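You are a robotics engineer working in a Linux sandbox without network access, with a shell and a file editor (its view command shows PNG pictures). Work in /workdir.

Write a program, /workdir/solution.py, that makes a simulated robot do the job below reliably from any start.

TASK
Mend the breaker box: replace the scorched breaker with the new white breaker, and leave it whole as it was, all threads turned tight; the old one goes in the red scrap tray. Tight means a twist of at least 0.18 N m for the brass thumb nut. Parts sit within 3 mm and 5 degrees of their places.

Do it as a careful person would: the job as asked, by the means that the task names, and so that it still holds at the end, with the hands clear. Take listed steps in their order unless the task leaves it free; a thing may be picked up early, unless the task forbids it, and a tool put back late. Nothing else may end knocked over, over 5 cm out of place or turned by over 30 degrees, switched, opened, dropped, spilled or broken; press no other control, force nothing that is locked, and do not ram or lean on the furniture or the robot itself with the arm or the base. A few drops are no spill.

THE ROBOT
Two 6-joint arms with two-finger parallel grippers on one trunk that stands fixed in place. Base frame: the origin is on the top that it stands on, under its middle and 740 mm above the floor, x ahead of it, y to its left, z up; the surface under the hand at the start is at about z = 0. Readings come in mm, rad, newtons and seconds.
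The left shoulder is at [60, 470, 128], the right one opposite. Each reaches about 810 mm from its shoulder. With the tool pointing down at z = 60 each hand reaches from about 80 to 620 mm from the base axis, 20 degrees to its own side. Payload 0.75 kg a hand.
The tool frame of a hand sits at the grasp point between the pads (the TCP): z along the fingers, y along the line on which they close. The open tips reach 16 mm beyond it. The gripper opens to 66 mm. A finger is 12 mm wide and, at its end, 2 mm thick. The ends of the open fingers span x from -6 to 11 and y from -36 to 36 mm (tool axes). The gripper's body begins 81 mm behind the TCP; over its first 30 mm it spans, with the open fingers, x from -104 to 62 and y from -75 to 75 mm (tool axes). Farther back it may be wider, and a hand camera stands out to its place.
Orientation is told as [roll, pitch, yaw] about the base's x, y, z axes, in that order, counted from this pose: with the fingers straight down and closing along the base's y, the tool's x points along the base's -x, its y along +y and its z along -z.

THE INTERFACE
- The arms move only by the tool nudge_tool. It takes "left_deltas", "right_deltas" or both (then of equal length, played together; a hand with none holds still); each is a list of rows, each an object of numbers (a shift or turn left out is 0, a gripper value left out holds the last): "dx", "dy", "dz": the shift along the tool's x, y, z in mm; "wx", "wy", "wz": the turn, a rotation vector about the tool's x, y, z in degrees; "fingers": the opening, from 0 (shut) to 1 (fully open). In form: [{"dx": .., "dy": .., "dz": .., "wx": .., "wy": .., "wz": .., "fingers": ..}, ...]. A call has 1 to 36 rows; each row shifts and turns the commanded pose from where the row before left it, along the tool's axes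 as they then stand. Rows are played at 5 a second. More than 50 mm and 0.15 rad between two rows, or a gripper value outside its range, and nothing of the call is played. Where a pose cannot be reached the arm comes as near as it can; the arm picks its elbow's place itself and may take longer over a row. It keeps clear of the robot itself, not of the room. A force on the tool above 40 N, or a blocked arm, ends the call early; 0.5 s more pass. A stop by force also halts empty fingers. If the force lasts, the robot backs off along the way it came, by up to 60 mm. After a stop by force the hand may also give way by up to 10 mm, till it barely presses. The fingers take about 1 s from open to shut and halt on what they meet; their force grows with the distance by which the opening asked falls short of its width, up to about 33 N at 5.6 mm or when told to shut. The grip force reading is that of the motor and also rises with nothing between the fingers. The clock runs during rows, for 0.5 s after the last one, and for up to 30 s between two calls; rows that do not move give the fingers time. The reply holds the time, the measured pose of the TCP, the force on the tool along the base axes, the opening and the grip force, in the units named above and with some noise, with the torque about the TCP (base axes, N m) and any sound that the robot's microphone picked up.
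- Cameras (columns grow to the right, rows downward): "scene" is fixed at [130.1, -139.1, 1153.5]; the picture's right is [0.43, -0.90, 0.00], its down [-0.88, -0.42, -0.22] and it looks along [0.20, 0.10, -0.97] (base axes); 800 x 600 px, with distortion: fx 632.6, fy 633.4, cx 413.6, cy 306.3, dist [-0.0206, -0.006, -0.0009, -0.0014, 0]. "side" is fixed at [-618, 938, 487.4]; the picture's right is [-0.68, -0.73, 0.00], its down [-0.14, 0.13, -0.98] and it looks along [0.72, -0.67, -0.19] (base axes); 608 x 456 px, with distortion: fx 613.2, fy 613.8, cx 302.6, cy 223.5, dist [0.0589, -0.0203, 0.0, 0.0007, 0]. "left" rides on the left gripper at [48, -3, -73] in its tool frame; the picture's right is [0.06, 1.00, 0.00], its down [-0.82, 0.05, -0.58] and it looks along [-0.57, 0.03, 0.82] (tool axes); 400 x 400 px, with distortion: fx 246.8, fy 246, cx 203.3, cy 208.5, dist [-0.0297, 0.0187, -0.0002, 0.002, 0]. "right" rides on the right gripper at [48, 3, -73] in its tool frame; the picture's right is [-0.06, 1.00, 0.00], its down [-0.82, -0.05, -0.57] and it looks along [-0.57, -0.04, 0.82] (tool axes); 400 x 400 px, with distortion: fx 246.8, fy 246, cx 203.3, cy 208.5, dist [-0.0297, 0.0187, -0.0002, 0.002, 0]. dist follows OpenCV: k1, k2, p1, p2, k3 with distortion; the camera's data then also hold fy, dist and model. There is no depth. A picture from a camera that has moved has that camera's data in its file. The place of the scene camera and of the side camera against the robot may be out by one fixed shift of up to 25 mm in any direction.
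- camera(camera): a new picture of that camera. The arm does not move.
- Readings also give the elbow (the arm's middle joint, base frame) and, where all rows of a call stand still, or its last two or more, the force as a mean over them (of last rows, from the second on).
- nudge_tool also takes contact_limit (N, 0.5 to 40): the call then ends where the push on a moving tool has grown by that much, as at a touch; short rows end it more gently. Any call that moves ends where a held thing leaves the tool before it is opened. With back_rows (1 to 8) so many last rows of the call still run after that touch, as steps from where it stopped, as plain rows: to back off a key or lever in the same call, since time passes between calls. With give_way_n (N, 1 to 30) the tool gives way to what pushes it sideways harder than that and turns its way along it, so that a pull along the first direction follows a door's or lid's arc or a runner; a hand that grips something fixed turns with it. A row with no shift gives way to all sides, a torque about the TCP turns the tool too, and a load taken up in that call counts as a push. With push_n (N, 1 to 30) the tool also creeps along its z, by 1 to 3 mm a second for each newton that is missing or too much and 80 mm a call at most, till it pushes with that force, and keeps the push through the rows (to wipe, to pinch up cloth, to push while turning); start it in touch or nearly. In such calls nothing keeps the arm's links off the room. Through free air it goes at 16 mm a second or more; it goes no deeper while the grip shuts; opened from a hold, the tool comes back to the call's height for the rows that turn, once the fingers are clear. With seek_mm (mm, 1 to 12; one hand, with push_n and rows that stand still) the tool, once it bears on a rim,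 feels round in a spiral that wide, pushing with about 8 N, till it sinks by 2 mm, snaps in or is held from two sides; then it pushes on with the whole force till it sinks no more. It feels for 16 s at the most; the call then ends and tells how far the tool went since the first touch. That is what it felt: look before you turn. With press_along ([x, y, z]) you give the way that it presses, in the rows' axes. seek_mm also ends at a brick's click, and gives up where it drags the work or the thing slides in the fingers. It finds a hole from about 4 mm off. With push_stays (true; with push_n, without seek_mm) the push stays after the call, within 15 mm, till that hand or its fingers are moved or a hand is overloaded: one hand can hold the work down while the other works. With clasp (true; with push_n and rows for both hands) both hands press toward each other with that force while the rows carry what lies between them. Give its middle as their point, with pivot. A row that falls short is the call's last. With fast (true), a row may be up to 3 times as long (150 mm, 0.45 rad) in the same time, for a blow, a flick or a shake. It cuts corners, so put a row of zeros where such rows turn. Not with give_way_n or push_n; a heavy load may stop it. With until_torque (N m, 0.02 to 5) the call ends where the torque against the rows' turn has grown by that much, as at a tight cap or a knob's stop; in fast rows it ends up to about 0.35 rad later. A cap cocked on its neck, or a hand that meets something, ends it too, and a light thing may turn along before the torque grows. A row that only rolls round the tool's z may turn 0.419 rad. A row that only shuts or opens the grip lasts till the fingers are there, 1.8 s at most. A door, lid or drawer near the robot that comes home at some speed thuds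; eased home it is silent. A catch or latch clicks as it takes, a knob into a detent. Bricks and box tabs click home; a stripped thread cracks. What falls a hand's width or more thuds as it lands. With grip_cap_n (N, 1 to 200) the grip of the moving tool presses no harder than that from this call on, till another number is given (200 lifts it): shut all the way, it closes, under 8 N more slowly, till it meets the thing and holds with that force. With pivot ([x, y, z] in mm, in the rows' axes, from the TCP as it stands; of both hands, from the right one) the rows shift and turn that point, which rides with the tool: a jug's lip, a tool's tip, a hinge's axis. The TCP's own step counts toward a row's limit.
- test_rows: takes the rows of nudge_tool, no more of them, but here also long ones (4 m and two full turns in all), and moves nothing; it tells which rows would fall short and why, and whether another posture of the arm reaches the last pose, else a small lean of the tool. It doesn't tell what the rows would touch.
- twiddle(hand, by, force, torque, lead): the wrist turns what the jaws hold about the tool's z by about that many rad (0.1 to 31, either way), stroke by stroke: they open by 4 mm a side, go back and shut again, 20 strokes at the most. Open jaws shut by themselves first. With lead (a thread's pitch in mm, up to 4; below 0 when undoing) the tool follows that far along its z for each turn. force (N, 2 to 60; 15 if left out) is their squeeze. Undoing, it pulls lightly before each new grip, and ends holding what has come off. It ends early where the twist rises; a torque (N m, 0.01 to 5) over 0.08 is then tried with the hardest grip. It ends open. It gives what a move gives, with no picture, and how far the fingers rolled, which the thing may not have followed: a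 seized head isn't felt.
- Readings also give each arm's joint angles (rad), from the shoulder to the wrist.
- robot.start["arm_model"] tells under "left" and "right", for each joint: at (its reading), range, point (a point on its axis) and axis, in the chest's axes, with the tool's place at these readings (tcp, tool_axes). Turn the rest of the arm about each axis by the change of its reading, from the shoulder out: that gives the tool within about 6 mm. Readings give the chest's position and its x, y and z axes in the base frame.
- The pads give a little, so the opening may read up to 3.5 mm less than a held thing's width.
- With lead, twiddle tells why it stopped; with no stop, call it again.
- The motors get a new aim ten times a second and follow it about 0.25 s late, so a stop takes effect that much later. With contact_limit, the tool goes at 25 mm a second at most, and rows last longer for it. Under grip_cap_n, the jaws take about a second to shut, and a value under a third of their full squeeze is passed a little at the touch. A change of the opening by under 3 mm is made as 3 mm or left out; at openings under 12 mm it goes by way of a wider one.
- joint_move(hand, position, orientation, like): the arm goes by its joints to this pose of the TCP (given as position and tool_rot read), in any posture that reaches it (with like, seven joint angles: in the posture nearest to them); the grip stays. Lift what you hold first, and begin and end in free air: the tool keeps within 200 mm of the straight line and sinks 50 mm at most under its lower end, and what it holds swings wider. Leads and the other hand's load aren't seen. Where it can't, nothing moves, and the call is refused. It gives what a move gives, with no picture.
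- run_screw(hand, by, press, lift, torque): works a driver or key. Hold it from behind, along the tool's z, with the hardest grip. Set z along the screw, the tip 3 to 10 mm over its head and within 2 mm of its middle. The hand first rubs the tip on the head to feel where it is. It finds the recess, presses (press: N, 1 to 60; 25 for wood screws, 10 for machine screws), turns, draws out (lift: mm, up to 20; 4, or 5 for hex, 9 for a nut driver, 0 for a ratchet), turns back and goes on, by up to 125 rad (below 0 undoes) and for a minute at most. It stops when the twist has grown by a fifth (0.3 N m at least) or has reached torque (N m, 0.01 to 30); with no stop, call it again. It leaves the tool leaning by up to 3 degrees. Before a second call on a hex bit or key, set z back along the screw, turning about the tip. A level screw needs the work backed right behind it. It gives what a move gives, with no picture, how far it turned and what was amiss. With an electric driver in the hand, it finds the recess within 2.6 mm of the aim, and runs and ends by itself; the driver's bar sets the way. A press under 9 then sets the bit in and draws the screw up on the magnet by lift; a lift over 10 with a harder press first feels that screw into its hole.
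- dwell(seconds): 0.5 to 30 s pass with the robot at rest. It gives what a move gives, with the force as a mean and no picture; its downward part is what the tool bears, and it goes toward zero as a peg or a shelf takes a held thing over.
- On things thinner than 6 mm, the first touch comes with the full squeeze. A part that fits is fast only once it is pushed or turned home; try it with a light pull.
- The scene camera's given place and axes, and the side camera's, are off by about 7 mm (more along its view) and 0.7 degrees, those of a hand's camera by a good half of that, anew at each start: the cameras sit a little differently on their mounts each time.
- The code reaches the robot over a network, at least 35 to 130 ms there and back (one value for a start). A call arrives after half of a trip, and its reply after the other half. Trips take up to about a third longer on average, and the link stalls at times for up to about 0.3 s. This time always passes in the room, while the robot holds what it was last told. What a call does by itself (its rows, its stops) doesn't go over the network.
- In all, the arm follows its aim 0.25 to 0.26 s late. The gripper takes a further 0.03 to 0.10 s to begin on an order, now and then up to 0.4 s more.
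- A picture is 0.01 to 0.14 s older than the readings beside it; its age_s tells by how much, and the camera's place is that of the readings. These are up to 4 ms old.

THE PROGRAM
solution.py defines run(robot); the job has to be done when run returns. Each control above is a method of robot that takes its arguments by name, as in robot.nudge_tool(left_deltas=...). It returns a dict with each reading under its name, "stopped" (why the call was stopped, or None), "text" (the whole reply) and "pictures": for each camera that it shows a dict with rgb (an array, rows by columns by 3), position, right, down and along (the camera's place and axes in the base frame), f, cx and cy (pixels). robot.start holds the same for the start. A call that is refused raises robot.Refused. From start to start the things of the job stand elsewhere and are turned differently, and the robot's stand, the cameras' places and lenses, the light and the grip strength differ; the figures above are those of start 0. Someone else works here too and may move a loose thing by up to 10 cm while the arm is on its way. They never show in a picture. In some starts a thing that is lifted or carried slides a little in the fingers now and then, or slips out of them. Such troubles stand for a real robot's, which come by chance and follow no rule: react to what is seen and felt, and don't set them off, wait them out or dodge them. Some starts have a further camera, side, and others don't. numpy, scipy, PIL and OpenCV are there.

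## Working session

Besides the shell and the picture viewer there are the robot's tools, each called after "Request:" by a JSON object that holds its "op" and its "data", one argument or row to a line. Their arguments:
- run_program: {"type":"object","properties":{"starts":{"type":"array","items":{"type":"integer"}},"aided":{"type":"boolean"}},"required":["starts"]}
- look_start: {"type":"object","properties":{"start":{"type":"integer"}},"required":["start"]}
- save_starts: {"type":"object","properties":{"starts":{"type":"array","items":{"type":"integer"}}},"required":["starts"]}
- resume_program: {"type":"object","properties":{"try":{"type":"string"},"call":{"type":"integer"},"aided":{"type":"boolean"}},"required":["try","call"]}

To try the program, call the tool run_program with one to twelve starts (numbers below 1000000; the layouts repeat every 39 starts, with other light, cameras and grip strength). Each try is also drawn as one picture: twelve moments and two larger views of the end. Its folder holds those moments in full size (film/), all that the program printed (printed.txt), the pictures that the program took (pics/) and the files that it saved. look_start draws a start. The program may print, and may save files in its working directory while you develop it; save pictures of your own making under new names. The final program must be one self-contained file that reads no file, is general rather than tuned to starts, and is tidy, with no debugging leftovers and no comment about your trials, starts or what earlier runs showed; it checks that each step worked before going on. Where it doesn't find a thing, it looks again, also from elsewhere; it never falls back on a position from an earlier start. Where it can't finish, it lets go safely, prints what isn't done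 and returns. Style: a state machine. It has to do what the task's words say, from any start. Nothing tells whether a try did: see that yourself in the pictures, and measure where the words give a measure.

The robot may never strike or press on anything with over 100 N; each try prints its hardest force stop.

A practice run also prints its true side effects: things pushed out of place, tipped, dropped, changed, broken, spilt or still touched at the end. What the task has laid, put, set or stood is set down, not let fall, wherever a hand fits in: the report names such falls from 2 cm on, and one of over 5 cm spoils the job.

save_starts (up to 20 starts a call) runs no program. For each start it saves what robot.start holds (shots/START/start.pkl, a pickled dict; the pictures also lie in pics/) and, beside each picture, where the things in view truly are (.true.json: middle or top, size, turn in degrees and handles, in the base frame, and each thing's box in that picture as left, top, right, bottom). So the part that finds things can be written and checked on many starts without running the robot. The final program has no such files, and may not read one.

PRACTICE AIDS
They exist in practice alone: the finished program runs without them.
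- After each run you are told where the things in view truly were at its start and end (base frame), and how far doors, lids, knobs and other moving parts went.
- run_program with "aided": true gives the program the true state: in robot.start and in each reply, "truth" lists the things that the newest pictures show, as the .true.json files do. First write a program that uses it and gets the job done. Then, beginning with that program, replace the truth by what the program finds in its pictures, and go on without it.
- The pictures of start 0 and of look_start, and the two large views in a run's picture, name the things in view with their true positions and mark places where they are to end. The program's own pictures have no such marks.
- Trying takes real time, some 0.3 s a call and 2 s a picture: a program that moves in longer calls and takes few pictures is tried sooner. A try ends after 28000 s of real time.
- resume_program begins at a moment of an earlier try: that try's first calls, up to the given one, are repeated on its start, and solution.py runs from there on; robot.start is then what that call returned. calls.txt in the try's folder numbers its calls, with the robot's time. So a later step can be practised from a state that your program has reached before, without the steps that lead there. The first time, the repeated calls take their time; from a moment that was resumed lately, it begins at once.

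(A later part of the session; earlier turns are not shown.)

Request:
{"op": "run_program", "data": {
  "starts": [125,126,127,128,129,130,131,132,133,134,135,136],
  "aided": true
}}

```text
start 125: the program ran to its end; ended at 444 s after 258 calls; force stops 0; side effects: breaker scorched is still touched; picture: runs/032_start125/film.png
truly, at the start (base frame, mm): grey breaker cover middle [318.0, -45.0, 67.0], turned -90.0 degrees; grey main switch middle [318.0, -9.0, 57.0], turned -90.0 degrees; new white breaker middle [374.0, -250.0, 49.0], turned -71.0 degrees; cream lighting breaker middle [318.0, -81.0, 57.0], turned -90.0 degrees; orange busbar middle [349.0, -45.0, 70.0], turned -90.0 degrees; brass thumb nut middle [318.0, 36.0, 81.0], turned -90.0 degrees; brass thumb nut middle [318.0, -126.0, 81.0], turned -90.0 degrees; scorched breaker middle [318.0, -45.0, 57.0], turned -90.0 degrees; red scrap tray inside top [428.0, -365.0, 16.0], turned -90.0 degrees; green t-shirt middle [277.0, 507.0, 29.0], its own corners (two of the hem, then the upper outer ends) [[191.0, 506.0, 6.0], [275.0, 474.0, 18.0], [254.0, 606.0, 5.0], [261.0, 433.0, 5.0]], the middle of its top edge [343.0, 594.0, 7.0], 19% lying open; blue wash tub middle [404.0, 510.0, 25.0], turned -90.0 degrees; red scrap tray middle [428.0, -365.0, 30.0], turned -90.0 degrees; grey t-shirt middle [497.0, 507.0, 29.0], its own corners (two of the hem, then the upper outer ends) [[411.0, 506.0, 6.0], [495.0, 474.0, 18.0], [474.0, 606.0, 5.0], [481.0, 433.0, 5.0]], the middle of its top edge [563.0, 594.0, 7.0], 19% lying open; wooden breaker case middle [318.0, -45.0, 51.0], turned -90.0 degrees; breaker box leaflet middle [636.0, -320.0, 133.0], turned -90.0 degrees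; teal kit board middle [358.0, -45.0, 19.0], turned -90.0 degrees
truly, at the end (base frame, mm): grey breaker cover middle [102.0, -187.0, 24.0], turned -89.0 degrees; grey main switch middle [317.0, -9.0, 57.0], turned -90.0 degrees; new white breaker middle [374.0, -250.0, 49.0], turned -71.0 degrees; cream lighting breaker middle [317.0, -81.0, 57.0], turned -90.0 degrees; orange busbar middle [187.0, -2.0, 14.0], turned -90.0 degrees; brass thumb nut middle [319.0, 122.0, 20.0], turned 25.0 degrees; brass thumb nut middle [282.0, -210.0, 20.0], turned 11.0 degrees; scorched breaker middle [317.0, -46.0, 136.0], turned -90.0 degrees; red scrap tray inside top [428.0, -365.0, 16.0], turned -90.0 degrees; wooden breaker case middle [317.0, -45.0, 51.0], turned -90.0 degrees; teal kit board middle [358.0, -45.0, 19.0], turned -90.0 degrees; green t-shirt middle [277.0, 507.0, 29.0], its own corners (two of the hem, then the upper outer ends) [[191.0, 506.0, 6.0], [275.0, 474.0, 18.0], [254.0, 606.0, 5.0], [261.0, 433.0, 5.0]], the middle of its top edge [343.0, 594.0, 7.0], 19% lying open; blue wash tub middle [404.0, 510.0, 25.0], turned -90.0 degrees; grey t-shirt middle [497.0, 507.0, 29.0], its own corners (two of the hem, then the upper outer ends) [[411.0, 506.0, 6.0], [495.0, 474.0, 18.0], [474.0, 606.0, 5.0], [481.0, 433.0, 5.0]], the middle of its top edge [563.0, 594.0, 7.0], 19% lying open; fuse board leaflet middle [636.0, 120.0, 133.0], turned -90.0 degrees; red scrap tray middle [428.0, -365.0, 30.0], turned -90.0 degrees
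truly, parts that move: 6 A stock carton lid turns from 0 (shut) to 170 (open) degrees: -0 at the start, -0 to -0 on the way, -0 at the end
EXC [('run', 2066), ('step', 1287), ('scrap', 1448)] TypeError("_q() got an unexpected keyword argument 'to_tray'") [troubles 0]

start 126: the program ran to its end; ended at 434 s after 257 calls; force stops 0; side effects: breaker scorched is still touched; picture: runs/032_start126/film.png
truly, at the start (base frame, mm): grey breaker cover middle [318.0, -45.0, 67.0], turned -90.0 degrees; grey main switch middle [318.0, -9.0, 57.0], turned -90.0 degrees; new white breaker middle [343.0, -245.0, 49.0], turned 81.0 degrees; cream lighting breaker middle [318.0, -81.0, 57.0], turned -90.0 degrees; orange busbar middle [349.0, -45.0, 70.0], turned -90.0 degrees; brass thumb nut middle [318.0, 36.0, 81.0], turned -90.0 degrees; brass thumb nut middle [318.0, -126.0, 81.0], turned -90.0 degrees; scorched breaker middle [318.0, -45.0, 57.0], turned -90.0 degrees; red scrap tray inside top [428.0, -365.0, 16.0], turned -90.0 degrees; wooden breaker case middle [318.0, -45.0, 51.0], turned -90.0 degrees; teal kit board middle [358.0, -45.0, 19.0], turned -90.0 degrees; red scrap tray middle [428.0, -365.0, 30.0], turned -90.0 degrees; breaker box leaflet middle [636.0, -320.0, 133.0], turned -90.0 degrees; fuse board leaflet middle [636.0, 120.0, 133.0], turned -90.0 degrees
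truly, at the end (base frame, mm): grey breaker cover middle [104.0, -192.0, 24.0], turned -91.0 degrees; grey main switch middle [318.0, -10.0, 57.0], turned -90.0 degrees; new white breaker middle [343.0, -245.0, 49.0], turned 81.0 degrees; cream lighting breaker middle [317.0, -82.0, 57.0], turned -90.0 degrees; orange busbar middle [186.0, -3.0, 14.0], turned -90.0 degrees; brass thumb nut middle [313.0, 116.0, 20.0], turned 22.0 degrees; brass thumb nut middle [245.0, -201.0, 20.0], turned 2.0 degrees; scorched breaker middle [316.0, -47.0, 138.0], turned -90.0 degrees; red scrap tray inside top [428.0, -365.0, 16.0], turned -90.0 degrees; wooden breaker case middle [317.0, -46.0, 51.0], turned -90.0 degrees; teal kit board middle [358.0, -45.0, 19.0], turned -90.0 degrees; green t-shirt middle [277.0, 507.0, 29.0], its own corners (two of the hem, then the upper outer ends) [[191.0, 506.0, 6.0], [275.0, 474.0, 18.0], [254.0, 606.0, 5.0], [261.0, 433.0, 5.0]], the middle of its top edge [343.0, 594.0, 7.0], 19% lying open; blue wash tub middle [404.0, 510.0, 25.0], turned -90.0 degrees; grey t-shirt middle [497.0, 507.0, 29.0], its own corners (two of the hem, then the upper outer ends) [[411.0, 506.0, 6.0], [495.0, 474.0, 18.0], [474.0, 606.0, 5.0], [481.0, 433.0, 5.0]], the middle of its top edge [563.0, 594.0, 7.0], 19% lying open; fuse board leaflet middle [636.0, 120.0, 133.0], turned -90.0 degrees; red scrap tray middle [428.0, -365.0, 30.0], turned -90.0 degrees
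EXC [('run', 2066), ('step', 1287), ('scrap', 1448)] TypeError("_q() got an unexpected keyword argument 'to_tray'") [troubles 0]

start 127: the program ran to its end; ended at 445 s after 266 calls; force stops 0; side effects: breaker scorched is still touched; picture: runs/032_start127/film.png
truly, at the start (base frame, mm): grey breaker cover middle [318.0, -45.0, 67.0], turned -90.0 degrees; grey main switch middle [318.0, -9.0, 57.0], turned -90.0 degrees; new white breaker middle [460.0, -138.0, 49.0], turned -18.0 degrees; cream lighting breaker middle [318.0, -81.0, 57.0], turned -90.0 degrees; orange busbar middle [349.0, -45.0, 70.0], turned -90.0 degrees; brass thumb nut middle [318.0, 36.0, 81.0], turned -90.0 degrees; brass thumb nut middle [318.0, -126.0, 81.0], turned -90.0 degrees; scorched breaker middle [318.0, -45.0, 57.0], turned -90.0 degrees; red scrap tray inside top [428.0, -365.0, 16.0], turned -90.0 degrees; wooden breaker case middle [318.0, -45.0, 51.0], turned -90.0 degrees; teal kit board middle [358.0, -45.0, 19.0], turned -90.0 degrees; red scrap tray middle [428.0, -365.0, 30.0], turned -90.0 degrees; fuse board leaflet middle [636.0, 120.0, 133.0], turned -90.0 degrees; breaker box leaflet middle [636.0, -320.0, 133.0], turned -90.0 degrees
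truly, at the end (base frame, mm): grey breaker cover middle [100.0, -188.0, 24.0], turned -90.0 degrees; grey main switch middle [317.0, -9.0, 57.0], turned -90.0 degrees; new white breaker middle [460.0, -138.0, 49.0], turned -18.0 degrees; cream lighting breaker middle [318.0, -81.0, 57.0], turned -90.0 degrees; orange busbar middle [186.0, -4.0, 14.0], turned -89.0 degrees; brass thumb nut middle [317.0, 114.0, 20.0], turned -9.0 degrees; brass thumb nut middle [321.0, -207.0, 20.0], turned 7.0 degrees; scorched breaker middle [316.0, -46.0, 140.0], turned -89.0 degrees; red scrap tray inside top [428.0, -365.0, 16.0], turned -90.0 degrees; wooden breaker case middle [317.0, -45.0, 51.0], turned -90.0 degrees; teal kit board middle [358.0, -45.0, 19.0], turned -90.0 degrees; green t-shirt middle [276.0, 507.0, 29.0], its own corners (two of the hem, then the upper outer ends) [[191.0, 506.0, 6.0], [274.0, 474.0, 18.0], [254.0, 607.0, 5.0], [261.0, 433.0, 5.0]], the middle of its top edge [343.0, 594.0, 7.0], 19% lying open; blue wash tub middle [404.0, 510.0, 25.0], turned -90.0 degrees; grey t-shirt middle [496.0, 507.0, 29.0], its own corners (two of the hem, then the upper outer ends) [[411.0, 506.0, 6.0], [494.0, 474.0, 18.0], [474.0, 607.0, 5.0], [481.0, 433.0, 5.0]], the middle of its top edge [563.0, 594.0, 7.0], 19% lying open; fuse board leaflet middle [636.0, 120.0, 133.0], turned -90.0 degrees; red scrap tray middle [428.0, -365.0, 30.0], turned -90.0 degrees
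truly, parts that move: 6 A stock carton lid turns from 0 (shut) to 170 (open) degrees: -0 at the start, -0 to -0 on the way, -0 at the end
EXC [('run', 2066), ('step', 1287), ('scrap', 1448)] TypeError("_q() got an unexpected keyword argument 'to_tray'") [troubles 0]

start 128: the program ran to its end; ended at 420 s after 249 calls; force stops 0; side effects: breaker scorched is still touched; picture: runs/032_start128/film.png
truly, at the start (base frame, mm): grey breaker cover middle [318.0, -45.0, 67.0], turned -90.0 degrees; grey main switch middle [318.0, -9.0, 57.0], turned -90.0 degrees; new white breaker middle [371.0, -235.0, 49.0], turned 12.0 degrees; cream lighting breaker middle [318.0, -81.0, 57.0], turned -90.0 degrees; orange busbar middle [349.0, -45.0, 70.0], turned -90.0 degrees; brass thumb nut middle [318.0, 36.0, 81.0], turned -90.0 degrees; brass thumb nut middle [318.0, -126.0, 81.0], turned -90.0 degrees; scorched breaker middle [318.0, -45.0, 57.0], turned -90.0 degrees; red scrap tray inside top [428.0, -365.0, 16.0], turned -90.0 degrees; red scrap tray middle [428.0, -365.0, 30.0], turned -90.0 degrees; blue wash tub middle [404.0, 510.0, 25.0], turned -90.0 degrees; grey t-shirt middle [497.0, 507.0, 29.0], its own corners (two of the hem, then the upper outer ends) [[411.0, 506.0, 6.0], [495.0, 474.0, 18.0], [474.0, 606.0, 5.0], [481.0, 433.0, 5.0]], the middle of its top edge [563.0, 594.0, 7.0], 19% lying open; green t-shirt middle [277.0, 507.0, 29.0], its own corners (two of the hem, then the upper outer ends) [[191.0, 506.0, 6.0], [275.0, 474.0, 18.0], [254.0, 606.0, 5.0], [261.0, 433.0, 5.0]], the middle of its top edge [343.0, 594.0, 7.0], 19% lying open; breaker box leaflet middle [636.0, -320.0, 133.0], turned -90.0 degrees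; wooden breaker case middle [318.0, -45.0, 51.0], turned -90.0 degrees; teal kit board middle [358.0, -45.0, 19.0], turned -90.0 degrees
truly, at the end (base frame, mm): grey breaker cover middle [99.0, -195.0, 24.0], turned -91.0 degrees; grey main switch middle [317.0, -10.0, 57.0], turned -90.0 degrees; new white breaker middle [371.0, -235.0, 49.0], turned 12.0 degrees; cream lighting breaker middle [317.0, -82.0, 57.0], turned -90.0 degrees; orange busbar middle [187.0, -3.0, 14.0], turned -90.0 degrees; brass thumb nut middle [320.0, 119.0, 20.0], turned 28.0 degrees; brass thumb nut middle [288.0, -206.0, 20.0], turned 9.0 degrees; scorched breaker middle [317.0, -46.0, 137.0], turned -90.0 degrees; red scrap tray inside top [428.0, -365.0, 16.0], turned -90.0 degrees; wooden breaker case middle [317.0, -46.0, 51.0], turned -90.0 degrees; teal kit board middle [358.0, -45.0, 19.0], turned -90.0 degrees; green t-shirt middle [277.0, 507.0, 29.0], its own corners (two of the hem, then the upper outer ends) [[191.0, 506.0, 6.0], [275.0, 474.0, 18.0], [254.0, 606.0, 5.0], [261.0, 433.0, 5.0]], the middle of its top edge [343.0, 594.0, 7.0], 19% lying open; blue wash tub middle [404.0, 510.0, 25.0], turned -90.0 degrees; grey t-shirt middle [497.0, 507.0, 29.0], its own corners (two of the hem, then the upper outer ends) [[411.0, 506.0, 6.0], [495.0, 474.0, 18.0], [474.0, 606.0, 5.0], [481.0, 433.0, 5.0]], the middle of its top edge [563.0, 594.0, 7.0], 19% lying open; fuse board leaflet middle [636.0, 120.0, 133.0], turned -90.0 degrees; red scrap tray middle [428.0, -365.0, 30.0], turned -90.0 degrees
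truly, parts that move: 6 A stock carton lid turns from 0 (shut) to 170 (open) degrees: -0 at the start, -0 to -0 on the way, -0 at the end
EXC [('run', 2066), ('step', 1287), ('scrap', 1448)] TypeError("_q() got an unexpected keyword argument 'to_tray'") [troubles 0]

start 129: the program ran to its end; ended at 438 s after 263 calls; force stops 0; side effects: breaker scorched is still touched; picture: runs/032_start129/film.png
truly, at the start (base frame, mm): grey breaker cover middle [318.0, -45.0, 67.0], turned -90.0 degrees; grey main switch middle [318.0, -9.0, 57.0], turned -90.0 degrees; new white breaker middle [464.0, -173.0, 49.0], turned -26.0 degrees; cream lighting breaker middle [318.0, -81.0, 57.0], turned -90.0 degrees; orange busbar middle [349.0, -45.0, 70.0], turned -90.0 degrees; brass thumb nut middle [318.0, 36.0, 81.0], turned -90.0 degrees; brass thumb nut middle [318.0, -126.0, 81.0], turned -90.0 degrees; scorched breaker middle [318.0, -45.0, 57.0], turned -90.0 degrees; red scrap tray inside top [428.0, -365.0, 16.0], turned -90.0 degrees; wooden breaker case middle [318.0, -45.0, 51.0], turned -90.0 degrees; teal kit board middle [358.0, -45.0, 19.0], turned -90.0 degrees; red scrap tray middle [428.0, -365.0, 30.0], turned -90.0 degrees; fuse board leaflet middle [636.0, 120.0, 133.0], turned -90.0 degrees; breaker box leaflet middle [636.0, -320.0, 133.0], turned -90.0 degrees
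truly, at the end (base frame, mm): grey breaker cover middle [105.0, -195.0, 24.0], turned -92.0 degrees; grey main switch middle [317.0, -9.0, 57.0], turned -90.0 degrees; new white breaker middle [464.0, -173.0, 49.0], turned -26.0 degrees; cream lighting breaker middle [317.0, -81.0, 57.0], turned -90.0 degrees; orange busbar middle [187.0, -4.0, 14.0], turned -90.0 degrees; brass thumb nut middle [316.0, 121.0, 20.0], turned 27.0 degrees; brass thumb nut middle [318.0, -213.0, 20.0], turned 2.0 degrees; scorched breaker middle [318.0, -45.0, 136.0], turned -89.0 degrees; red scrap tray inside top [428.0, -365.0, 16.0], turned -90.0 degrees; wooden breaker case middle [317.0, -45.0, 51.0], turned -90.0 degrees; teal kit board middle [358.0, -45.0, 19.0], turned -90.0 degrees; green t-shirt middle [276.0, 507.0, 29.0], its own corners (two of the hem, then the upper outer ends) [[191.0, 506.0, 6.0], [274.0, 474.0, 18.0], [254.0, 607.0, 5.0], [261.0, 433.0, 5.0]], the middle of its top edge [343.0, 594.0, 7.0], 19% lying open; blue wash tub middle [404.0, 510.0, 25.0], turned -90.0 degrees; grey t-shirt middle [496.0, 507.0, 29.0], its own corners (two of the hem, then the upper outer ends) [[411.0, 506.0, 6.0], [494.0, 474.0, 18.0], [474.0, 607.0, 5.0], [481.0, 433.0, 5.0]], the middle of its top edge [563.0, 594.0, 7.0], 19% lying open; fuse board leaflet middle [636.0, 120.0, 133.0], turned -90.0 degrees; red scrap tray middle [428.0, -365.0, 30.0], turned -90.0 degrees
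truly, parts that move: 6 A stock carton lid turns from 0 (shut) to 170 (open) degrees: -0 at the start, -0 to -0 on the way, -0 at the end
EXC [('run', 2066), ('step', 1287), ('scrap', 1448)] TypeError("_q() got an unexpected keyword argument 'to_tray'") [troubles 0]

start 130: the program ran to its end; ended at 440 s after 282 calls; force stops 0; side effects: breaker scorched is still touched; picture: runs/032_start130/film.png
truly, at the start (base frame, mm): grey breaker cover middle [318.0, -45.0, 67.0], turned -90.0 degrees; grey main switch middle [318.0, -9.0, 57.0], turned -90.0 degrees; new white breaker middle [412.0, -223.0, 49.0], turned 71.0 degrees; cream lighting breaker middle [318.0, -81.0, 57.0], turned -90.0 degrees; orange busbar middle [349.0, -45.0, 70.0], turned -90.0 degrees; brass thumb nut middle [318.0, 36.0, 81.0], turned -90.0 degrees; brass thumb nut middle [318.0, -126.0, 81.0], turned -90.0 degrees; scorched breaker middle [318.0, -45.0, 57.0], turned -90.0 degrees; red scrap tray inside top [428.0, -365.0, 16.0], turned -90.0 degrees; red scrap tray middle [428.0, -365.0, 30.0], turned -90.0 degrees; blue wash tub middle [404.0, 510.0, 25.0], turned -90.0 degrees; grey t-shirt middle [497.0, 507.0, 29.0], its own corners (two of the hem, then the upper outer ends) [[411.0, 506.0, 6.0], [495.0, 474.0, 18.0], [474.0, 606.0, 5.0], [481.0, 433.0, 5.0]], the middle of its top edge [563.0, 594.0, 7.0], 19% lying open; green t-shirt middle [277.0, 507.0, 29.0], its own corners (two of the hem, then the upper outer ends) [[191.0, 506.0, 6.0], [275.0, 474.0, 18.0], [254.0, 606.0, 5.0], [261.0, 433.0, 5.0]], the middle of its top edge [343.0, 594.0, 7.0], 19% lying open; breaker box leaflet middle [636.0, -320.0, 133.0], turned -90.0 degrees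; wooden breaker case middle [318.0, -45.0, 51.0], turned -90.0 degrees; teal kit board middle [358.0, -45.0, 19.0], turned -90.0 degrees
truly, at the end (base frame, mm): grey breaker cover middle [94.0, -195.0, 24.0], turned -91.0 degrees; grey main switch middle [317.0, -10.0, 57.0], turned -90.0 degrees; new white breaker middle [412.0, -223.0, 49.0], turned 71.0 degrees; cream lighting breaker middle [317.0, -82.0, 57.0], turned -90.0 degrees; orange busbar middle [186.0, -7.0, 14.0], turned -90.0 degrees; brass thumb nut middle [315.0, 120.0, 20.0], turned 26.0 degrees; brass thumb nut middle [320.0, -213.0, 20.0], turned 1.0 degrees; scorched breaker middle [318.0, -47.0, 136.0], turned -89.0 degrees; red scrap tray inside top [428.0, -365.0, 16.0], turned -90.0 degrees; wooden breaker case middle [317.0, -46.0, 51.0], turned -90.0 degrees; teal kit board middle [358.0, -45.0, 19.0], turned -90.0 degrees; green t-shirt middle [277.0, 507.0, 29.0], its own corners (two of the hem, then the upper outer ends) [[191.0, 506.0, 6.0], [275.0, 474.0, 18.0], [254.0, 606.0, 5.0], [261.0, 433.0, 5.0]], the middle of its top edge [343.0, 594.0, 7.0], 19% lying open; blue wash tub middle [404.0, 510.0, 25.0], turned -90.0 degrees; grey t-shirt middle [497.0, 507.0, 29.0], its own corners (two of the hem, then the upper outer ends) [[411.0, 506.0, 6.0], [495.0, 474.0, 18.0], [474.0, 606.0, 5.0], [481.0, 433.0, 5.0]], the middle of its top edge [563.0, 594.0, 7.0], 19% lying open; fuse board leaflet middle [636.0, 120.0, 133.0], turned -90.0 degrees; red scrap tray middle [428.0, -365.0, 30.0], turned -90.0 degrees
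EXC [('run', 2066), ('step', 1287), ('scrap', 1448)] TypeError("_q() got an unexpected keyword argument 'to_tray'") [troubles 0]

start 131: the program ran to its end; ended at 451 s after 278 calls; force stops 0; side effects: breaker scorched is still touched; picture: runs/032_start131/film.png
truly, at the start (base frame, mm): grey breaker cover middle [318.0, -45.0, 67.0], turned -90.0 degrees; grey main switch middle [318.0, -9.0, 57.0], turned -90.0 degrees; new white breaker middle [460.0, -132.0, 49.0], turned -127.0 degrees; cream lighting breaker middle [318.0, -81.0, 57.0], turned -90.0 degrees; orange busbar middle [349.0, -45.0, 70.0], turned -90.0 degrees; brass thumb nut middle [318.0, 36.0, 81.0], turned -90.0 degrees; brass thumb nut middle [318.0, -126.0, 81.0], turned -90.0 degrees; scorched breaker middle [318.0, -45.0, 57.0], turned -90.0 degrees; red scrap tray inside top [428.0, -365.0, 16.0], turned -90.0 degrees; wooden breaker case middle [318.0, -45.0, 51.0], turned -90.0 degrees; teal kit board middle [358.0, -45.0, 19.0], turned -90.0 degrees; red scrap tray middle [428.0, -365.0, 30.0], turned -90.0 degrees; breaker box leaflet middle [636.0, -320.0, 133.0], turned -90.0 degrees; fuse board leaflet middle [636.0, 120.0, 133.0], turned -90.0 degrees
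truly, at the end (base frame, mm): grey breaker cover middle [105.0, -187.0, 24.0], turned -91.0 degrees; grey main switch middle [317.0, -10.0, 57.0], turned -90.0 degrees; new white breaker middle [460.0, -132.0, 49.0], turned -127.0 degrees; cream lighting breaker middle [317.0, -82.0, 57.0], turned -90.0 degrees; orange busbar middle [187.0, -4.0, 14.0], turned -90.0 degrees; brass thumb nut middle [319.0, 110.0, 20.0], turned 27.0 degrees; brass thumb nut middle [316.0, -207.0, 20.0], turned -34.0 degrees; scorched breaker middle [318.0, -47.0, 138.0], turned -90.0 degrees; red scrap tray inside top [428.0, -365.0, 16.0], turned -90.0 degrees; wooden breaker case middle [317.0, -46.0, 51.0], turned -90.0 degrees; teal kit board middle [358.0, -45.0, 19.0], turned -90.0 degrees; green t-shirt middle [277.0, 507.0, 29.0], its own corners (two of the hem, then the upper outer ends) [[191.0, 506.0, 6.0], [275.0, 474.0, 18.0], [254.0, 606.0, 5.0], [261.0, 433.0, 5.0]], the middle of its top edge [343.0, 594.0, 7.0], 19% lying open; blue wash tub middle [404.0, 510.0, 25.0], turned -90.0 degrees; grey t-shirt middle [497.0, 507.0, 29.0], its own corners (two of the hem, then the upper outer ends) [[411.0, 506.0, 6.0], [495.0, 474.0, 18.0], [474.0, 606.0, 5.0], [481.0, 433.0, 5.0]], the middle of its top edge [563.0, 594.0, 7.0], 19% lying open; fuse board leaflet middle [636.0, 120.0, 133.0], turned -90.0 degrees; red scrap tray middle [428.0, -365.0, 30.0], turned -90.0 degrees
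truly, parts that move: 6 A stock carton lid turns from 0 (shut) to 170 (open) degrees: -0 at the start, -0 to -0 on the way, -0 at the end
EXC [('run', 2066), ('step', 1287), ('scrap', 1448)] TypeError("_q() got an unexpected keyword argument 'to_tray'") [troubles 0]

start 132: the program ran to its end; ended at 477 s after 295 calls; force stops 0; side effects: breaker scorched is still touched; picture: runs/032_start132/film.png
truly, at the start (base frame, mm): grey breaker cover middle [318.0, -45.0, 67.0], turned -90.0 degrees; grey main switch middle [318.0, -9.0, 57.0], turned -90.0 degrees; new white breaker middle [456.0, -203.0, 49.0], turned -26.0 degrees; cream lighting breaker middle [318.0, -81.0, 57.0], turned -90.0 degrees; orange busbar middle [349.0, -45.0, 70.0], turned -90.0 degrees; brass thumb nut middle [318.0, 36.0, 81.0], turned -90.0 degrees; brass thumb nut middle [318.0, -126.0, 81.0], turned -90.0 degrees; scorched breaker middle [318.0, -45.0, 57.0], turned -90.0 degrees; red scrap tray inside top [428.0, -365.0, 16.0], turned -90.0 degrees; wooden breaker case middle [318.0, -45.0, 51.0], turned -90.0 degrees; teal kit board middle [358.0, -45.0, 19.0], turned -90.0 degrees; red scrap tray middle [428.0, -365.0, 30.0], turned -90.0 degrees; fuse board leaflet middle [636.0, 120.0, 133.0], turned -90.0 degrees; breaker box leaflet middle [636.0, -320.0, 133.0], turned -90.0 degrees
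truly, at the end (base frame, mm): grey breaker cover middle [103.0, -188.0, 24.0], turned -90.0 degrees; grey main switch middle [317.0, -10.0, 57.0], turned -90.0 degrees; new white breaker middle [456.0, -203.0, 49.0], turned -26.0 degrees; cream lighting breaker middle [317.0, -82.0, 57.0], turned -90.0 degrees; orange busbar middle [187.0, -5.0, 14.0], turned -90.0 degrees; brass thumb nut middle [318.0, 111.0, 20.0], turned 26.0 degrees; brass thumb nut middle [323.0, -206.0, 20.0], turned 0.0 degrees; scorched breaker middle [318.0, -46.0, 136.0], turned -89.0 degrees; red scrap tray inside top [428.0, -365.0, 16.0], turned -90.0 degrees; wooden breaker case middle [317.0, -46.0, 51.0], turned -90.0 degrees; teal kit board middle [358.0, -45.0, 19.0], turned -90.0 degrees; green t-shirt middle [277.0, 507.0, 29.0], its own corners (two of the hem, then the upper outer ends) [[191.0, 506.0, 6.0], [275.0, 474.0, 18.0], [254.0, 606.0, 5.0], [261.0, 433.0, 5.0]], the middle of its top edge [343.0, 594.0, 7.0], 19% lying open; blue wash tub middle [404.0, 510.0, 25.0], turned -90.0 degrees; grey t-shirt middle [497.0, 507.0, 29.0], its own corners (two of the hem, then the upper outer ends) [[411.0, 506.0, 6.0], [495.0, 474.0, 18.0], [474.0, 606.0, 5.0], [481.0, 433.0, 5.0]], the middle of its top edge [563.0, 594.0, 7.0], 19% lying open; fuse board leaflet middle [636.0, 120.0, 133.0], turned -90.0 degrees; red scrap tray middle [428.0, -365.0, 30.0], turned -90.0 degrees
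truly, parts that move: 6 A stock carton lid turns from 0 (shut) to 170 (open) degrees: -0 at the start, -0 to -0 on the way, -0 at the end
EXC [('run', 2066), ('step', 1287), ('scrap', 1448)] TypeError("_q() got an unexpected keyword argument 'to_tray'") [troubles 1]

start 133: the program ran to its end; ended at 453 s after 288 calls; force stops 0; side effects: breaker scorched is still touched; picture: runs/032_start133/film.png
truly, at the start (base frame, mm): grey breaker cover middle [318.0, -45.0, 67.0], turned -90.0 degrees; grey main switch middle [318.0, -9.0, 57.0], turned -90.0 degrees; new white breaker middle [450.0, -129.0, 49.0], turned 129.0 degrees; cream lighting breaker middle [318.0, -81.0, 57.0], turned -90.0 degrees; orange busbar middle [349.0, -45.0, 70.0], turned -90.0 degrees; brass thumb nut middle [318.0, 36.0, 81.0], turned -90.0 degrees; brass thumb nut middle [318.0, -126.0, 81.0], turned -90.0 degrees; scorched breaker middle [318.0, -45.0, 57.0], turned -90.0 degrees; red scrap tray inside top [428.0, -365.0, 16.0], turned -90.0 degrees; wooden breaker case middle [318.0, -45.0, 51.0], turned -90.0 degrees; teal kit board middle [358.0, -45.0, 19.0], turned -90.0 degrees; red scrap tray middle [428.0, -365.0, 30.0], turned -90.0 degrees; breaker box leaflet middle [636.0, -320.0, 133.0], turned -90.0 degrees; fuse board leaflet middle [636.0, 120.0, 133.0], turned -90.0 degrees
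truly, at the end (base frame, mm): grey breaker cover middle [95.0, -191.0, 24.0], turned -91.0 degrees; grey main switch middle [317.0, -9.0, 57.0], turned -90.0 degrees; new white breaker middle [450.0, -129.0, 49.0], turned 129.0 degrees; cream lighting breaker middle [317.0, -81.0, 57.0], turned -90.0 degrees; orange busbar middle [186.0, -3.0, 14.0], turned -91.0 degrees; brass thumb nut middle [322.0, 108.0, 20.0], turned 24.0 degrees; brass thumb nut middle [321.0, -207.0, 20.0], turned -2.0 degrees; scorched breaker middle [316.0, -45.0, 136.0], turned -89.0 degrees; red scrap tray inside top [428.0, -365.0, 16.0], turned -90.0 degrees; wooden breaker case middle [317.0, -45.0, 51.0], turned -90.0 degrees; teal kit board middle [358.0, -45.0, 19.0], turned -90.0 degrees; green t-shirt middle [276.0, 507.0, 29.0], its own corners (two of the hem, then the upper outer ends) [[191.0, 506.0, 6.0], [274.0, 474.0, 18.0], [254.0, 607.0, 5.0], [261.0, 433.0, 5.0]], the middle of its top edge [343.0, 594.0, 7.0], 19% lying open; blue wash tub middle [404.0, 510.0, 25.0], turned -90.0 degrees; grey t-shirt middle [496.0, 507.0, 29.0], its own corners (two of the hem, then the upper outer ends) [[411.0, 506.0, 6.0], [494.0, 474.0, 18.0], [474.0, 607.0, 5.0], [481.0, 433.0, 5.0]], the middle of its top edge [563.0, 594.0, 7.0], 19% lying open; fuse board leaflet middle [636.0, 120.0, 133.0], turned -90.0 degrees; red scrap tray middle [428.0, -365.0, 30.0], turned -90.0 degrees
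truly, parts that move: 6 A stock carton lid turns from 0 (shut) to 170 (open) degrees: -0 at the start, -0 to -0 on the way, -0 at the end
EXC [('run', 2066), ('step', 1287), ('scrap', 1448)] TypeError("_q() got an unexpected keyword argument 'to_tray'") [troubles 0]

start 134: the program ran to its end; ended at 442 s after 264 calls; force stops 0; side effects: breaker scorched is still touched; picture: runs/032_start134/film.png
truly, at the start (base frame, mm): grey breaker cover middle [318.0, -45.0, 67.0], turned -90.0 degrees; grey main switch middle [318.0, -9.0, 57.0], turned -90.0 degrees; new white breaker middle [465.0, -121.0, 49.0], turned -110.0 degrees; cream lighting breaker middle [318.0, -81.0, 57.0], turned -90.0 degrees; orange busbar middle [349.0, -45.0, 70.0], turned -90.0 degrees; brass thumb nut middle [318.0, 36.0, 81.0], turned -90.0 degrees; brass thumb nut middle [318.0, -126.0, 81.0], turned -90.0 degrees; scorched breaker middle [318.0, -45.0, 57.0], turned -90.0 degrees; red scrap tray inside top [374.0, -293.0, 16.0], turned -10.0 degrees; red scrap tray middle [374.0, -293.0, 30.0], turned -10.0 degrees; wooden breaker case middle [318.0, -45.0, 51.0], turned -90.0 degrees; teal kit board middle [358.0, -45.0, 19.0], turned -90.0 degrees; breaker box leaflet middle [636.0, -320.0, 133.0], turned -90.0 degrees; fuse board leaflet middle [636.0, 120.0, 133.0], turned -90.0 degrees
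truly, at the end (base frame, mm): grey breaker cover middle [99.0, -187.0, 24.0], turned -90.0 degrees; grey main switch middle [317.0, -10.0, 57.0], turned -90.0 degrees; new white breaker middle [465.0, -121.0, 49.0], turned -110.0 degrees; cream lighting breaker middle [317.0, -82.0, 57.0], turned -90.0 degrees; orange busbar middle [187.0, -2.0, 13.0], turned -90.0 degrees; brass thumb nut middle [319.0, 115.0, 20.0], turned 30.0 degrees; brass thumb nut middle [260.0, -208.0, 20.0], turned 19.0 degrees; scorched breaker middle [318.0, -44.0, 136.0], turned -90.0 degrees; red scrap tray inside top [374.0, -293.0, 16.0], turned -10.0 degrees; wooden breaker case middle [317.0, -46.0, 51.0], turned -90.0 degrees; teal kit board middle [358.0, -45.0, 19.0], turned -90.0 degrees; green t-shirt middle [276.0, 507.0, 29.0], its own corners (two of the hem, then the upper outer ends) [[191.0, 506.0, 6.0], [274.0, 474.0, 18.0], [254.0, 607.0, 5.0], [261.0, 433.0, 5.0]], the middle of its top edge [343.0, 594.0, 7.0], 19% lying open; red scrap tray middle [374.0, -293.0, 30.0], turned -10.0 degrees; blue wash tub middle [404.0, 510.0, 25.0], turned -90.0 degrees; grey t-shirt middle [496.0, 507.0, 29.0], its own corners (two of the hem, then the upper outer ends) [[411.0, 506.0, 6.0], [494.0, 474.0, 18.0], [474.0, 607.0, 5.0], [481.0, 433.0, 5.0]], the middle of its top edge [563.0, 594.0, 7.0], 19% lying open; fuse board leaflet middle [636.0, 120.0, 133.0], turned -90.0 degrees
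truly, parts that move: 6 A stock carton lid turns from 0 (shut) to 170 (open) degrees: -0 at the start, -0 to -0 on the way, -0 at the end
EXC [('run', 2066), ('step', 1287), ('scrap', 1448)] TypeError("_q() got an unexpected keyword argument 'to_tray'") [troubles 0]

start 135: the program ran to its end; ended at 453 s after 267 calls; force stops 0; side effects: breaker scorched is still touched; picture: runs/032_start135/film.png
truly, at the start (base frame, mm): grey breaker cover middle [318.0, -45.0, 67.0], turned -90.0 degrees; grey main switch middle [318.0, -9.0, 57.0], turned -90.0 degrees; new white breaker middle [446.0, -188.0, 49.0], turned 108.0 degrees; cream lighting breaker middle [318.0, -81.0, 57.0], turned -90.0 degrees; orange busbar middle [349.0, -45.0, 70.0], turned -90.0 degrees; brass thumb nut middle [318.0, 36.0, 81.0], turned -90.0 degrees; brass thumb nut middle [318.0, -126.0, 81.0], turned -90.0 degrees; scorched breaker middle [318.0, -45.0, 57.0], turned -90.0 degrees; red scrap tray inside top [428.0, -365.0, 16.0], turned -90.0 degrees; blue wash tub middle [404.0, 510.0, 25.0], turned -90.0 degrees; grey t-shirt middle [496.0, 507.0, 29.0], its own corners (two of the hem, then the upper outer ends) [[411.0, 506.0, 6.0], [494.0, 474.0, 18.0], [474.0, 607.0, 5.0], [481.0, 433.0, 5.0]], the middle of its top edge [563.0, 594.0, 7.0], 19% lying open; green t-shirt middle [276.0, 507.0, 29.0], its own corners (two of the hem, then the upper outer ends) [[191.0, 506.0, 6.0], [274.0, 474.0, 18.0], [254.0, 607.0, 5.0], [261.0, 433.0, 5.0]], the middle of its top edge [343.0, 594.0, 7.0], 19% lying open; red scrap tray middle [428.0, -365.0, 30.0], turned -90.0 degrees; wooden breaker case middle [318.0, -45.0, 51.0], turned -90.0 degrees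; breaker box leaflet middle [636.0, -320.0, 133.0], turned -90.0 degrees; teal kit board middle [358.0, -45.0, 19.0], turned -90.0 degrees
truly, at the end (base frame, mm): grey breaker cover middle [108.0, -190.0, 24.0], turned -89.0 degrees; grey main switch middle [317.0, -10.0, 57.0], turned -90.0 degrees; new white breaker middle [446.0, -188.0, 49.0], turned 108.0 degrees; cream lighting breaker middle [317.0, -82.0, 57.0], turned -90.0 degrees; orange busbar middle [187.0, -3.0, 14.0], turned -90.0 degrees; brass thumb nut middle [313.0, 118.0, 20.0], turned -9.0 degrees; brass thumb nut middle [317.0, -200.0, 20.0], turned 8.0 degrees; scorched breaker middle [316.0, -43.0, 136.0], turned -91.0 degrees; red scrap tray inside top [428.0, -365.0, 16.0], turned -90.0 degrees; wooden breaker case middle [317.0, -46.0, 51.0], turned -90.0 degrees; teal kit board middle [358.0, -45.0, 19.0], turned -90.0 degrees; green t-shirt middle [276.0, 507.0, 29.0], its own corners (two of the hem, then the upper outer ends) [[191.0, 506.0, 6.0], [274.0, 474.0, 18.0], [254.0, 607.0, 5.0], [261.0, 433.0, 5.0]], the middle of its top edge [343.0, 594.0, 7.0], 19% lying open; blue wash tub middle [404.0, 510.0, 25.0], turned -90.0 degrees; grey t-shirt middle [496.0, 507.0, 29.0], its own corners (two of the hem, then the upper outer ends) [[411.0, 506.0, 6.0], [494.0, 474.0, 18.0], [474.0, 607.0, 5.0], [481.0, 433.0, 5.0]], the middle of its top edge [563.0, 594.0, 7.0], 19% lying open; fuse board leaflet middle [636.0, 120.0, 133.0], turned -90.0 degrees; red scrap tray middle [428.0, -365.0, 30.0], turned -90.0 degrees
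truly, parts that move: 6 A stock carton lid turns from 0 (shut) to 170 (open) degrees: -0 at the start, -0 to -0 on the way, -0 at the end
EXC [('run', 2066), ('step', 1287), ('scrap', 1448)] TypeError("_q() got an unexpected keyword argument 'to_tray'") [troubles 0]

start 136: the program ran to its end; ended at 446 s after 272 calls; force stops 0; side effects: breaker scorched is still touched; picture: runs/032_start136/film.png
truly, at the start (base frame, mm): grey breaker cover middle [318.0, -45.0, 67.0], turned -90.0 degrees; grey main switch middle [318.0, -9.0, 57.0], turned -90.0 degrees; new white breaker middle [294.0, -241.0, 49.0], turned 153.0 degrees; cream lighting breaker middle [318.0, -81.0, 57.0], turned -90.0 degrees; orange busbar middle [349.0, -45.0, 70.0], turned -90.0 degrees; brass thumb nut middle [318.0, 36.0, 81.0], turned -90.0 degrees; brass thumb nut middle [318.0, -126.0, 81.0], turned -90.0 degrees; scorched breaker middle [318.0, -45.0, 57.0], turned -90.0 degrees; red scrap tray inside top [428.0, -365.0, 16.0], turned -90.0 degrees; wooden breaker case middle [318.0, -45.0, 51.0], turned -90.0 degrees; teal kit board middle [358.0, -45.0, 19.0], turned -90.0 degrees; red scrap tray middle [428.0, -365.0, 30.0], turned -90.0 degrees; fuse board leaflet middle [636.0, 120.0, 133.0], turned -90.0 degrees; breaker box leaflet middle [636.0, -320.0, 133.0], turned -90.0 degrees
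truly, at the end (base frame, mm): grey breaker cover middle [104.0, -191.0, 24.0], turned -90.0 degrees; grey main switch middle [317.0, -10.0, 57.0], turned -90.0 degrees; new white breaker middle [294.0, -241.0, 49.0], turned 153.0 degrees; cream lighting breaker middle [317.0, -82.0, 57.0], turned -90.0 degrees; orange busbar middle [186.0, -4.0, 14.0], turned -90.0 degrees; brass thumb nut middle [321.0, 108.0, 20.0], turned 16.0 degrees; brass thumb nut middle [379.0, -209.0, 20.0], turned 13.0 degrees; scorched breaker middle [318.0, -46.0, 137.0], turned -90.0 degrees; red scrap tray inside top [428.0, -365.0, 16.0], turned -90.0 degrees; wooden breaker case middle [317.0, -46.0, 51.0], turned -90.0 degrees; teal kit board middle [358.0, -45.0, 19.0], turned -90.0 degrees; green t-shirt middle [276.0, 507.0, 29.0], its own corners (two of the hem, then the upper outer ends) [[191.0, 506.0, 6.0], [274.0, 474.0, 18.0], [254.0, 607.0, 5.0], [261.0, 433.0, 5.0]], the middle of its top edge [343.0, 594.0, 7.0], 19% lying open; blue wash tub middle [404.0, 510.0, 25.0], turned -90.0 degrees; grey t-shirt middle [496.0, 507.0, 29.0], its own corners (two of the hem, then the upper outer ends) [[411.0, 506.0, 6.0], [494.0, 474.0, 18.0], [474.0, 607.0, 5.0], [481.0, 433.0, 5.0]], the middle of its top edge [563.0, 594.0, 7.0], 19% lying open; fuse board leaflet middle [636.0, 120.0, 133.0], turned -90.0 degrees; red scrap tray middle [428.0, -365.0, 30.0], turned -90.0 degrees
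EXC [('run', 2066), ('step', 1287), ('scrap', 1448)] TypeError("_q() got an unexpected keyword argument 'to_tray'") [troubles 0]
```

```bash
cd /workdir; cat dev/xl.py; cat tmp/p2.out
```

```text
# dev: experiment layer (logging, checkpoints)
import pickle,builtins,base64,time,traceback
_dbg=open('dbg.txt','w')
def dbg(*a,**k): builtins.print(*a,file=_dbg,flush=True)
def print(*a):
    dbg('##',*a)
    if not str(a[0]).startswith('Trouble'): builtins.print(*[str(x)[:300] for x in a],'[troubles %d]'%JOB.troubles)
np.set_printoptions(precision=1,suppress=True,linewidth=200)
def tw(T): v=to_twist(T); return np.r_[v[:3],np.degrees(v[3:])]
def extra(rep): return {k:v for k,v in rep.items() if v is not None and not k.startswith(('left_','right_','chest','right joints','left joints','text','pictures','truth','hardest','stops so','time_s'))}
class Rec:
    def __init__(s, robot): s._r=robot; s.start=robot.start; s.Refused=robot.Refused; s.log=[dict(name='start',kw={},rep=robot.start)]; s.base=0
    def __getattr__(s, n):
        f=getattr(s._r,n)
        def g(**kw):
            rep=f(**kw); s.log.append(dict(name=n,kw=kw,rep=rep))
            e=extra(rep) if n!='camera' else None
            if e: dbg('   !',s.n,str(e)[:200])
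            return rep
        return g
    @property
    def n(s): return s.base+len(s.log)-1
JOB=None
def things(j): return [*j.bench.parts,j.bench.tray,j.bench.case]
def sname(solid):
    if JOB is None: return '?'
    return next((t.name for t in things(JOB) if t.solid is solid),'box')
TRUE={'cover':'grey breaker cover','busbar':'orange busbar','scorched breaker':'scorched breaker','new breaker':'new white breaker','left thumb nut':'brass thumb nut','right thumb nut':'brass thumb nut','scrap tray':'red scrap tray','main switch':'grey main switch','lighting breaker':'cream lighting breaker'}
def truth(name):
    for l in JOB.robot.log[::-1][:12]:
        t=[x for x in l['rep'].get('truth',[]) if x['name']==TRUE.get(name)]
        if t: return [(x['centre'],x['yaw'],x['tilt']) for x in t]
ATTR=('place','seat','last_seen','astray','done','loosened','misses')
def snapshot(j):
    th={t.name:{k:getattr(t,k) for k in ATTR if hasattr(t,k)} for t in things(j)}
    hs={s:{**{k:v for k,v in H.__dict__.items() if k not in('robot','arm','reply')},'load':H.load and H.load.name,'grip':H.grip and tuple(H.grip)} for s,H in j.hands.items()}
    d={k:v for k,v in j.__dict__.items() if k not in('robot','hands','bench','hand','part')}
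    return pickle.dumps((th,hs,d,j.hand.side,j.part and j.part.name))
def restore(j,blob):
    th,hs,d,side,part=pickle.loads(blob); by={t.name:t for t in things(j)}
    for n,a in th.items(): by[n].__dict__.update(a)
    for s,H in j.hands.items():
        H.__dict__.update(hs[s]); H.load=by.get(H.load); H.grip=H.grip and Grip(*H.grip); H.reply=j.robot.start
    j.__dict__.update(d); j.hand=j.hands[side]; j.part=by.get(part)
_track=track
def track(view,solid,T,doubt,reach,others=(),pivot=None,*a,**k):
    t0=time.process_time(); f=_track(view,solid,T,doubt,reach,others,pivot,*a,**k); P=T if pivot is None else pivot
    if f.count or sname(solid)!='box': dbg('   %d %s %.2f %d'%(JOB.robot.n,sname(solid),f.share,f.count),tw(inv(P)@f.pose@inv(T)@P),'%.1fs'%(time.process_time()-t0))
    return f
_detect=Bench.detect
def _d(self,view,thing,*a):
    t0=time.process_time(); f=_detect(self,view,thing,*a)
    dbg('   %d detect %s %.2f %d'%(JOB.robot.n,thing.name,f.share,f.count),None if f.pose is None else (apply(f.pose,thing.middle),round(yaw_of(f.pose)),round(tilt_of(f.pose))),truth(thing.name) or '','%.1fs'%(time.process_time()-t0)); return f
Bench.detect=_d
_hl=Hand.look
def _l(self):
    v=_hl(self); self.robot.log[-1]['snap']=snapshot(JOB); return v
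Hand.look=_l
_settle=Hand.settle
def _s(self,goal,*a,**k):
    n=self.robot.n; _settle(self,goal,*a,**k)
    if self.robot.n-n>5: dbg('   settle',self.robot.n-n,self.miss(goal,a[3] if len(a)>3 else (0,0,0))*[1,1,1,57.3,57.3,57.3])
Hand.settle=_s
_pd=Hand.push
def _p(self,force,*a,**k):
    z=self.pose[:3,3]; _pd(self,force,*a,**k); dbg('   push',force,k or '','d',self.pose[:3,3]-z,'F',self.force,'at',self.load and tw(inv(JOB.bench.box@self.load.home)@self.pose@self.grasp))
Hand.push=_p
_sink=Job.sink
def _k(self):
    n=self.robot.n; o=lambda:tw(inv(self.bench.box@self.hand.load.home)@self.hand.pose@self.hand.grasp); a=o(); ok=_sink(self); dbg('   sink',ok,self.robot.n-n,a,o(),self.hand.force); return ok
Job.sink=_k
_pg=Job.plan_grip
def _g(self,part):
    t0=time.process_time(); h,g,o=_pg(self,part); dbg('   grip',h.side,'lean',g.lean,g.fitting,'open',o,'tilt %.0f yaw %.0f'%(hand_tilt(self.bench.pose_of(part)@g.pose),hand_yaw(self.bench.pose_of(part)@g.pose)),'%.1fs'%(time.process_time()-t0)); return h,g,o
Job.plan_grip=_g
_ps=Job.plan_spot
def _q(self,part):
    t0=time.process_time(); T=_ps(self,part); dbg('   spot',T[:3,3],'tilt %.0f hand %.0f'%(tilt_of(T),hand_tilt(T@inv(self.hand.grasp))),'%.1fs'%(time.process_time()-t0)); return T
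Job.plan_spot=_q
_st=Job.stroke
def _t(self,nut,*a,**k):
    _st(self,nut,*a,**k); dbg('   stroke',a,'wrist %.0f h %.1f tq %.2f w %.1f'%(self.hand.wrist,nut.height,self.hand.twist,self.hand.width))
Job.stroke=_t
_tu=Job.turn_until
def _u(self,*a):
    n=len(self.robot.log); h=self.part.height; ok=_tu(self,*a); dbg('   turn h %.1f'%h,ok,' '.join('%d'%round(100*l['rep'][self.hand.side+'_wrist_torque'][2]) for l in self.robot.log[n:])); return ok
Job.turn_until=_u
_tl=track_lean
def track_lean(view,solid,T,*a):
    t0=time.process_time(); f=_tl(view,solid,T,*a); dbg('   %d busbar %.2f %d'%(JOB.robot.n,f.share,f.count),tw(inv(T)@f.pose),'tilt %.0f'%tilt_of(f.pose),'%.1fs'%(time.process_time()-t0)); return f
def run(robot):
    global JOB
    robot=Rec(robot); state='choose'
    if RESUME:
        state,robot.base,blob,model=pickle.loads(base64.b64decode(RESUME)); state=THEN or state; robot.start={**model,**robot.start}
    job=JOB=Job(robot); model={k:v for k,v in robot.start.items() if k not in('pictures','truth','text')}
    if RESUME: restore(job,blob)
    marks=[]; state=getattr(job,state)
    try:
        while state:
            nm=state.__name__
            if nm!='choose':
                marks.append((nm+':'+(job.part.name.split()[0] if job.part else ''),robot.n,snapshot(job),model)); dbg('==',marks[-1][0],robot.n,'t',job.hand.reply['time_s'],'shift',job.hand.shift,np.degrees(turn_vector(job.hand.tilt)))
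            if nm==STOP: break
            state=job.step(state)
            if nm not in('choose','take') and job.part and truth(job.part.name): dbg('   true',truth(job.part.name))
    except Exception as e:
        print('EXC',[(f.name,f.lineno) for f in traceback.extract_tb(e.__traceback__)][-5:],repr(e))
    finally:
        dbg('cpu',time.process_time()); marks.append(('end',robot.n,snapshot(job),model)); pickle.dump(marks,open('marks.pkl','wb')); pickle.dump(robot.log,open('log.pkl','wb'))
STOP=None
left 90 at [406 -86  12] yaw -117: the left thumb nut cannot be gripped as it lies
new 90 at [ 453 -208   12] yaw 95: r92 >89(h2 y95 5s) r92 >89(h2 y95 5s) r92 >89(h2 y95 5s) r92 >89(h2 y95 6s) r92 >89(h2 y95 5s) LOOP
busbar 110 at [122   3   0] yaw -57: the busbar cannot be gripped as it lies
('left', 0) 000000000000
('left', 1) 011101001011
('left', 2) 212111912112
('left', 3) 222222222222
('new', 0) 000000000000
('new', 1) 222121281122
('new', 2) 122221221112
('new', 3) 111111111121
('new', 4) 111111111111
('scorched', 0) 000000000000
('scorched', 1) 000000000000
('scorched', 2) 010000000000
('scorched', 3) 000000000000
('scorched', 4) 010000000000
('busbar', 0) 000000100000
('busbar', 1) 121211112112
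('busbar', 2) 101011111121
('busbar', 3) 232322232222
('busbar', 4) 221221222292
```

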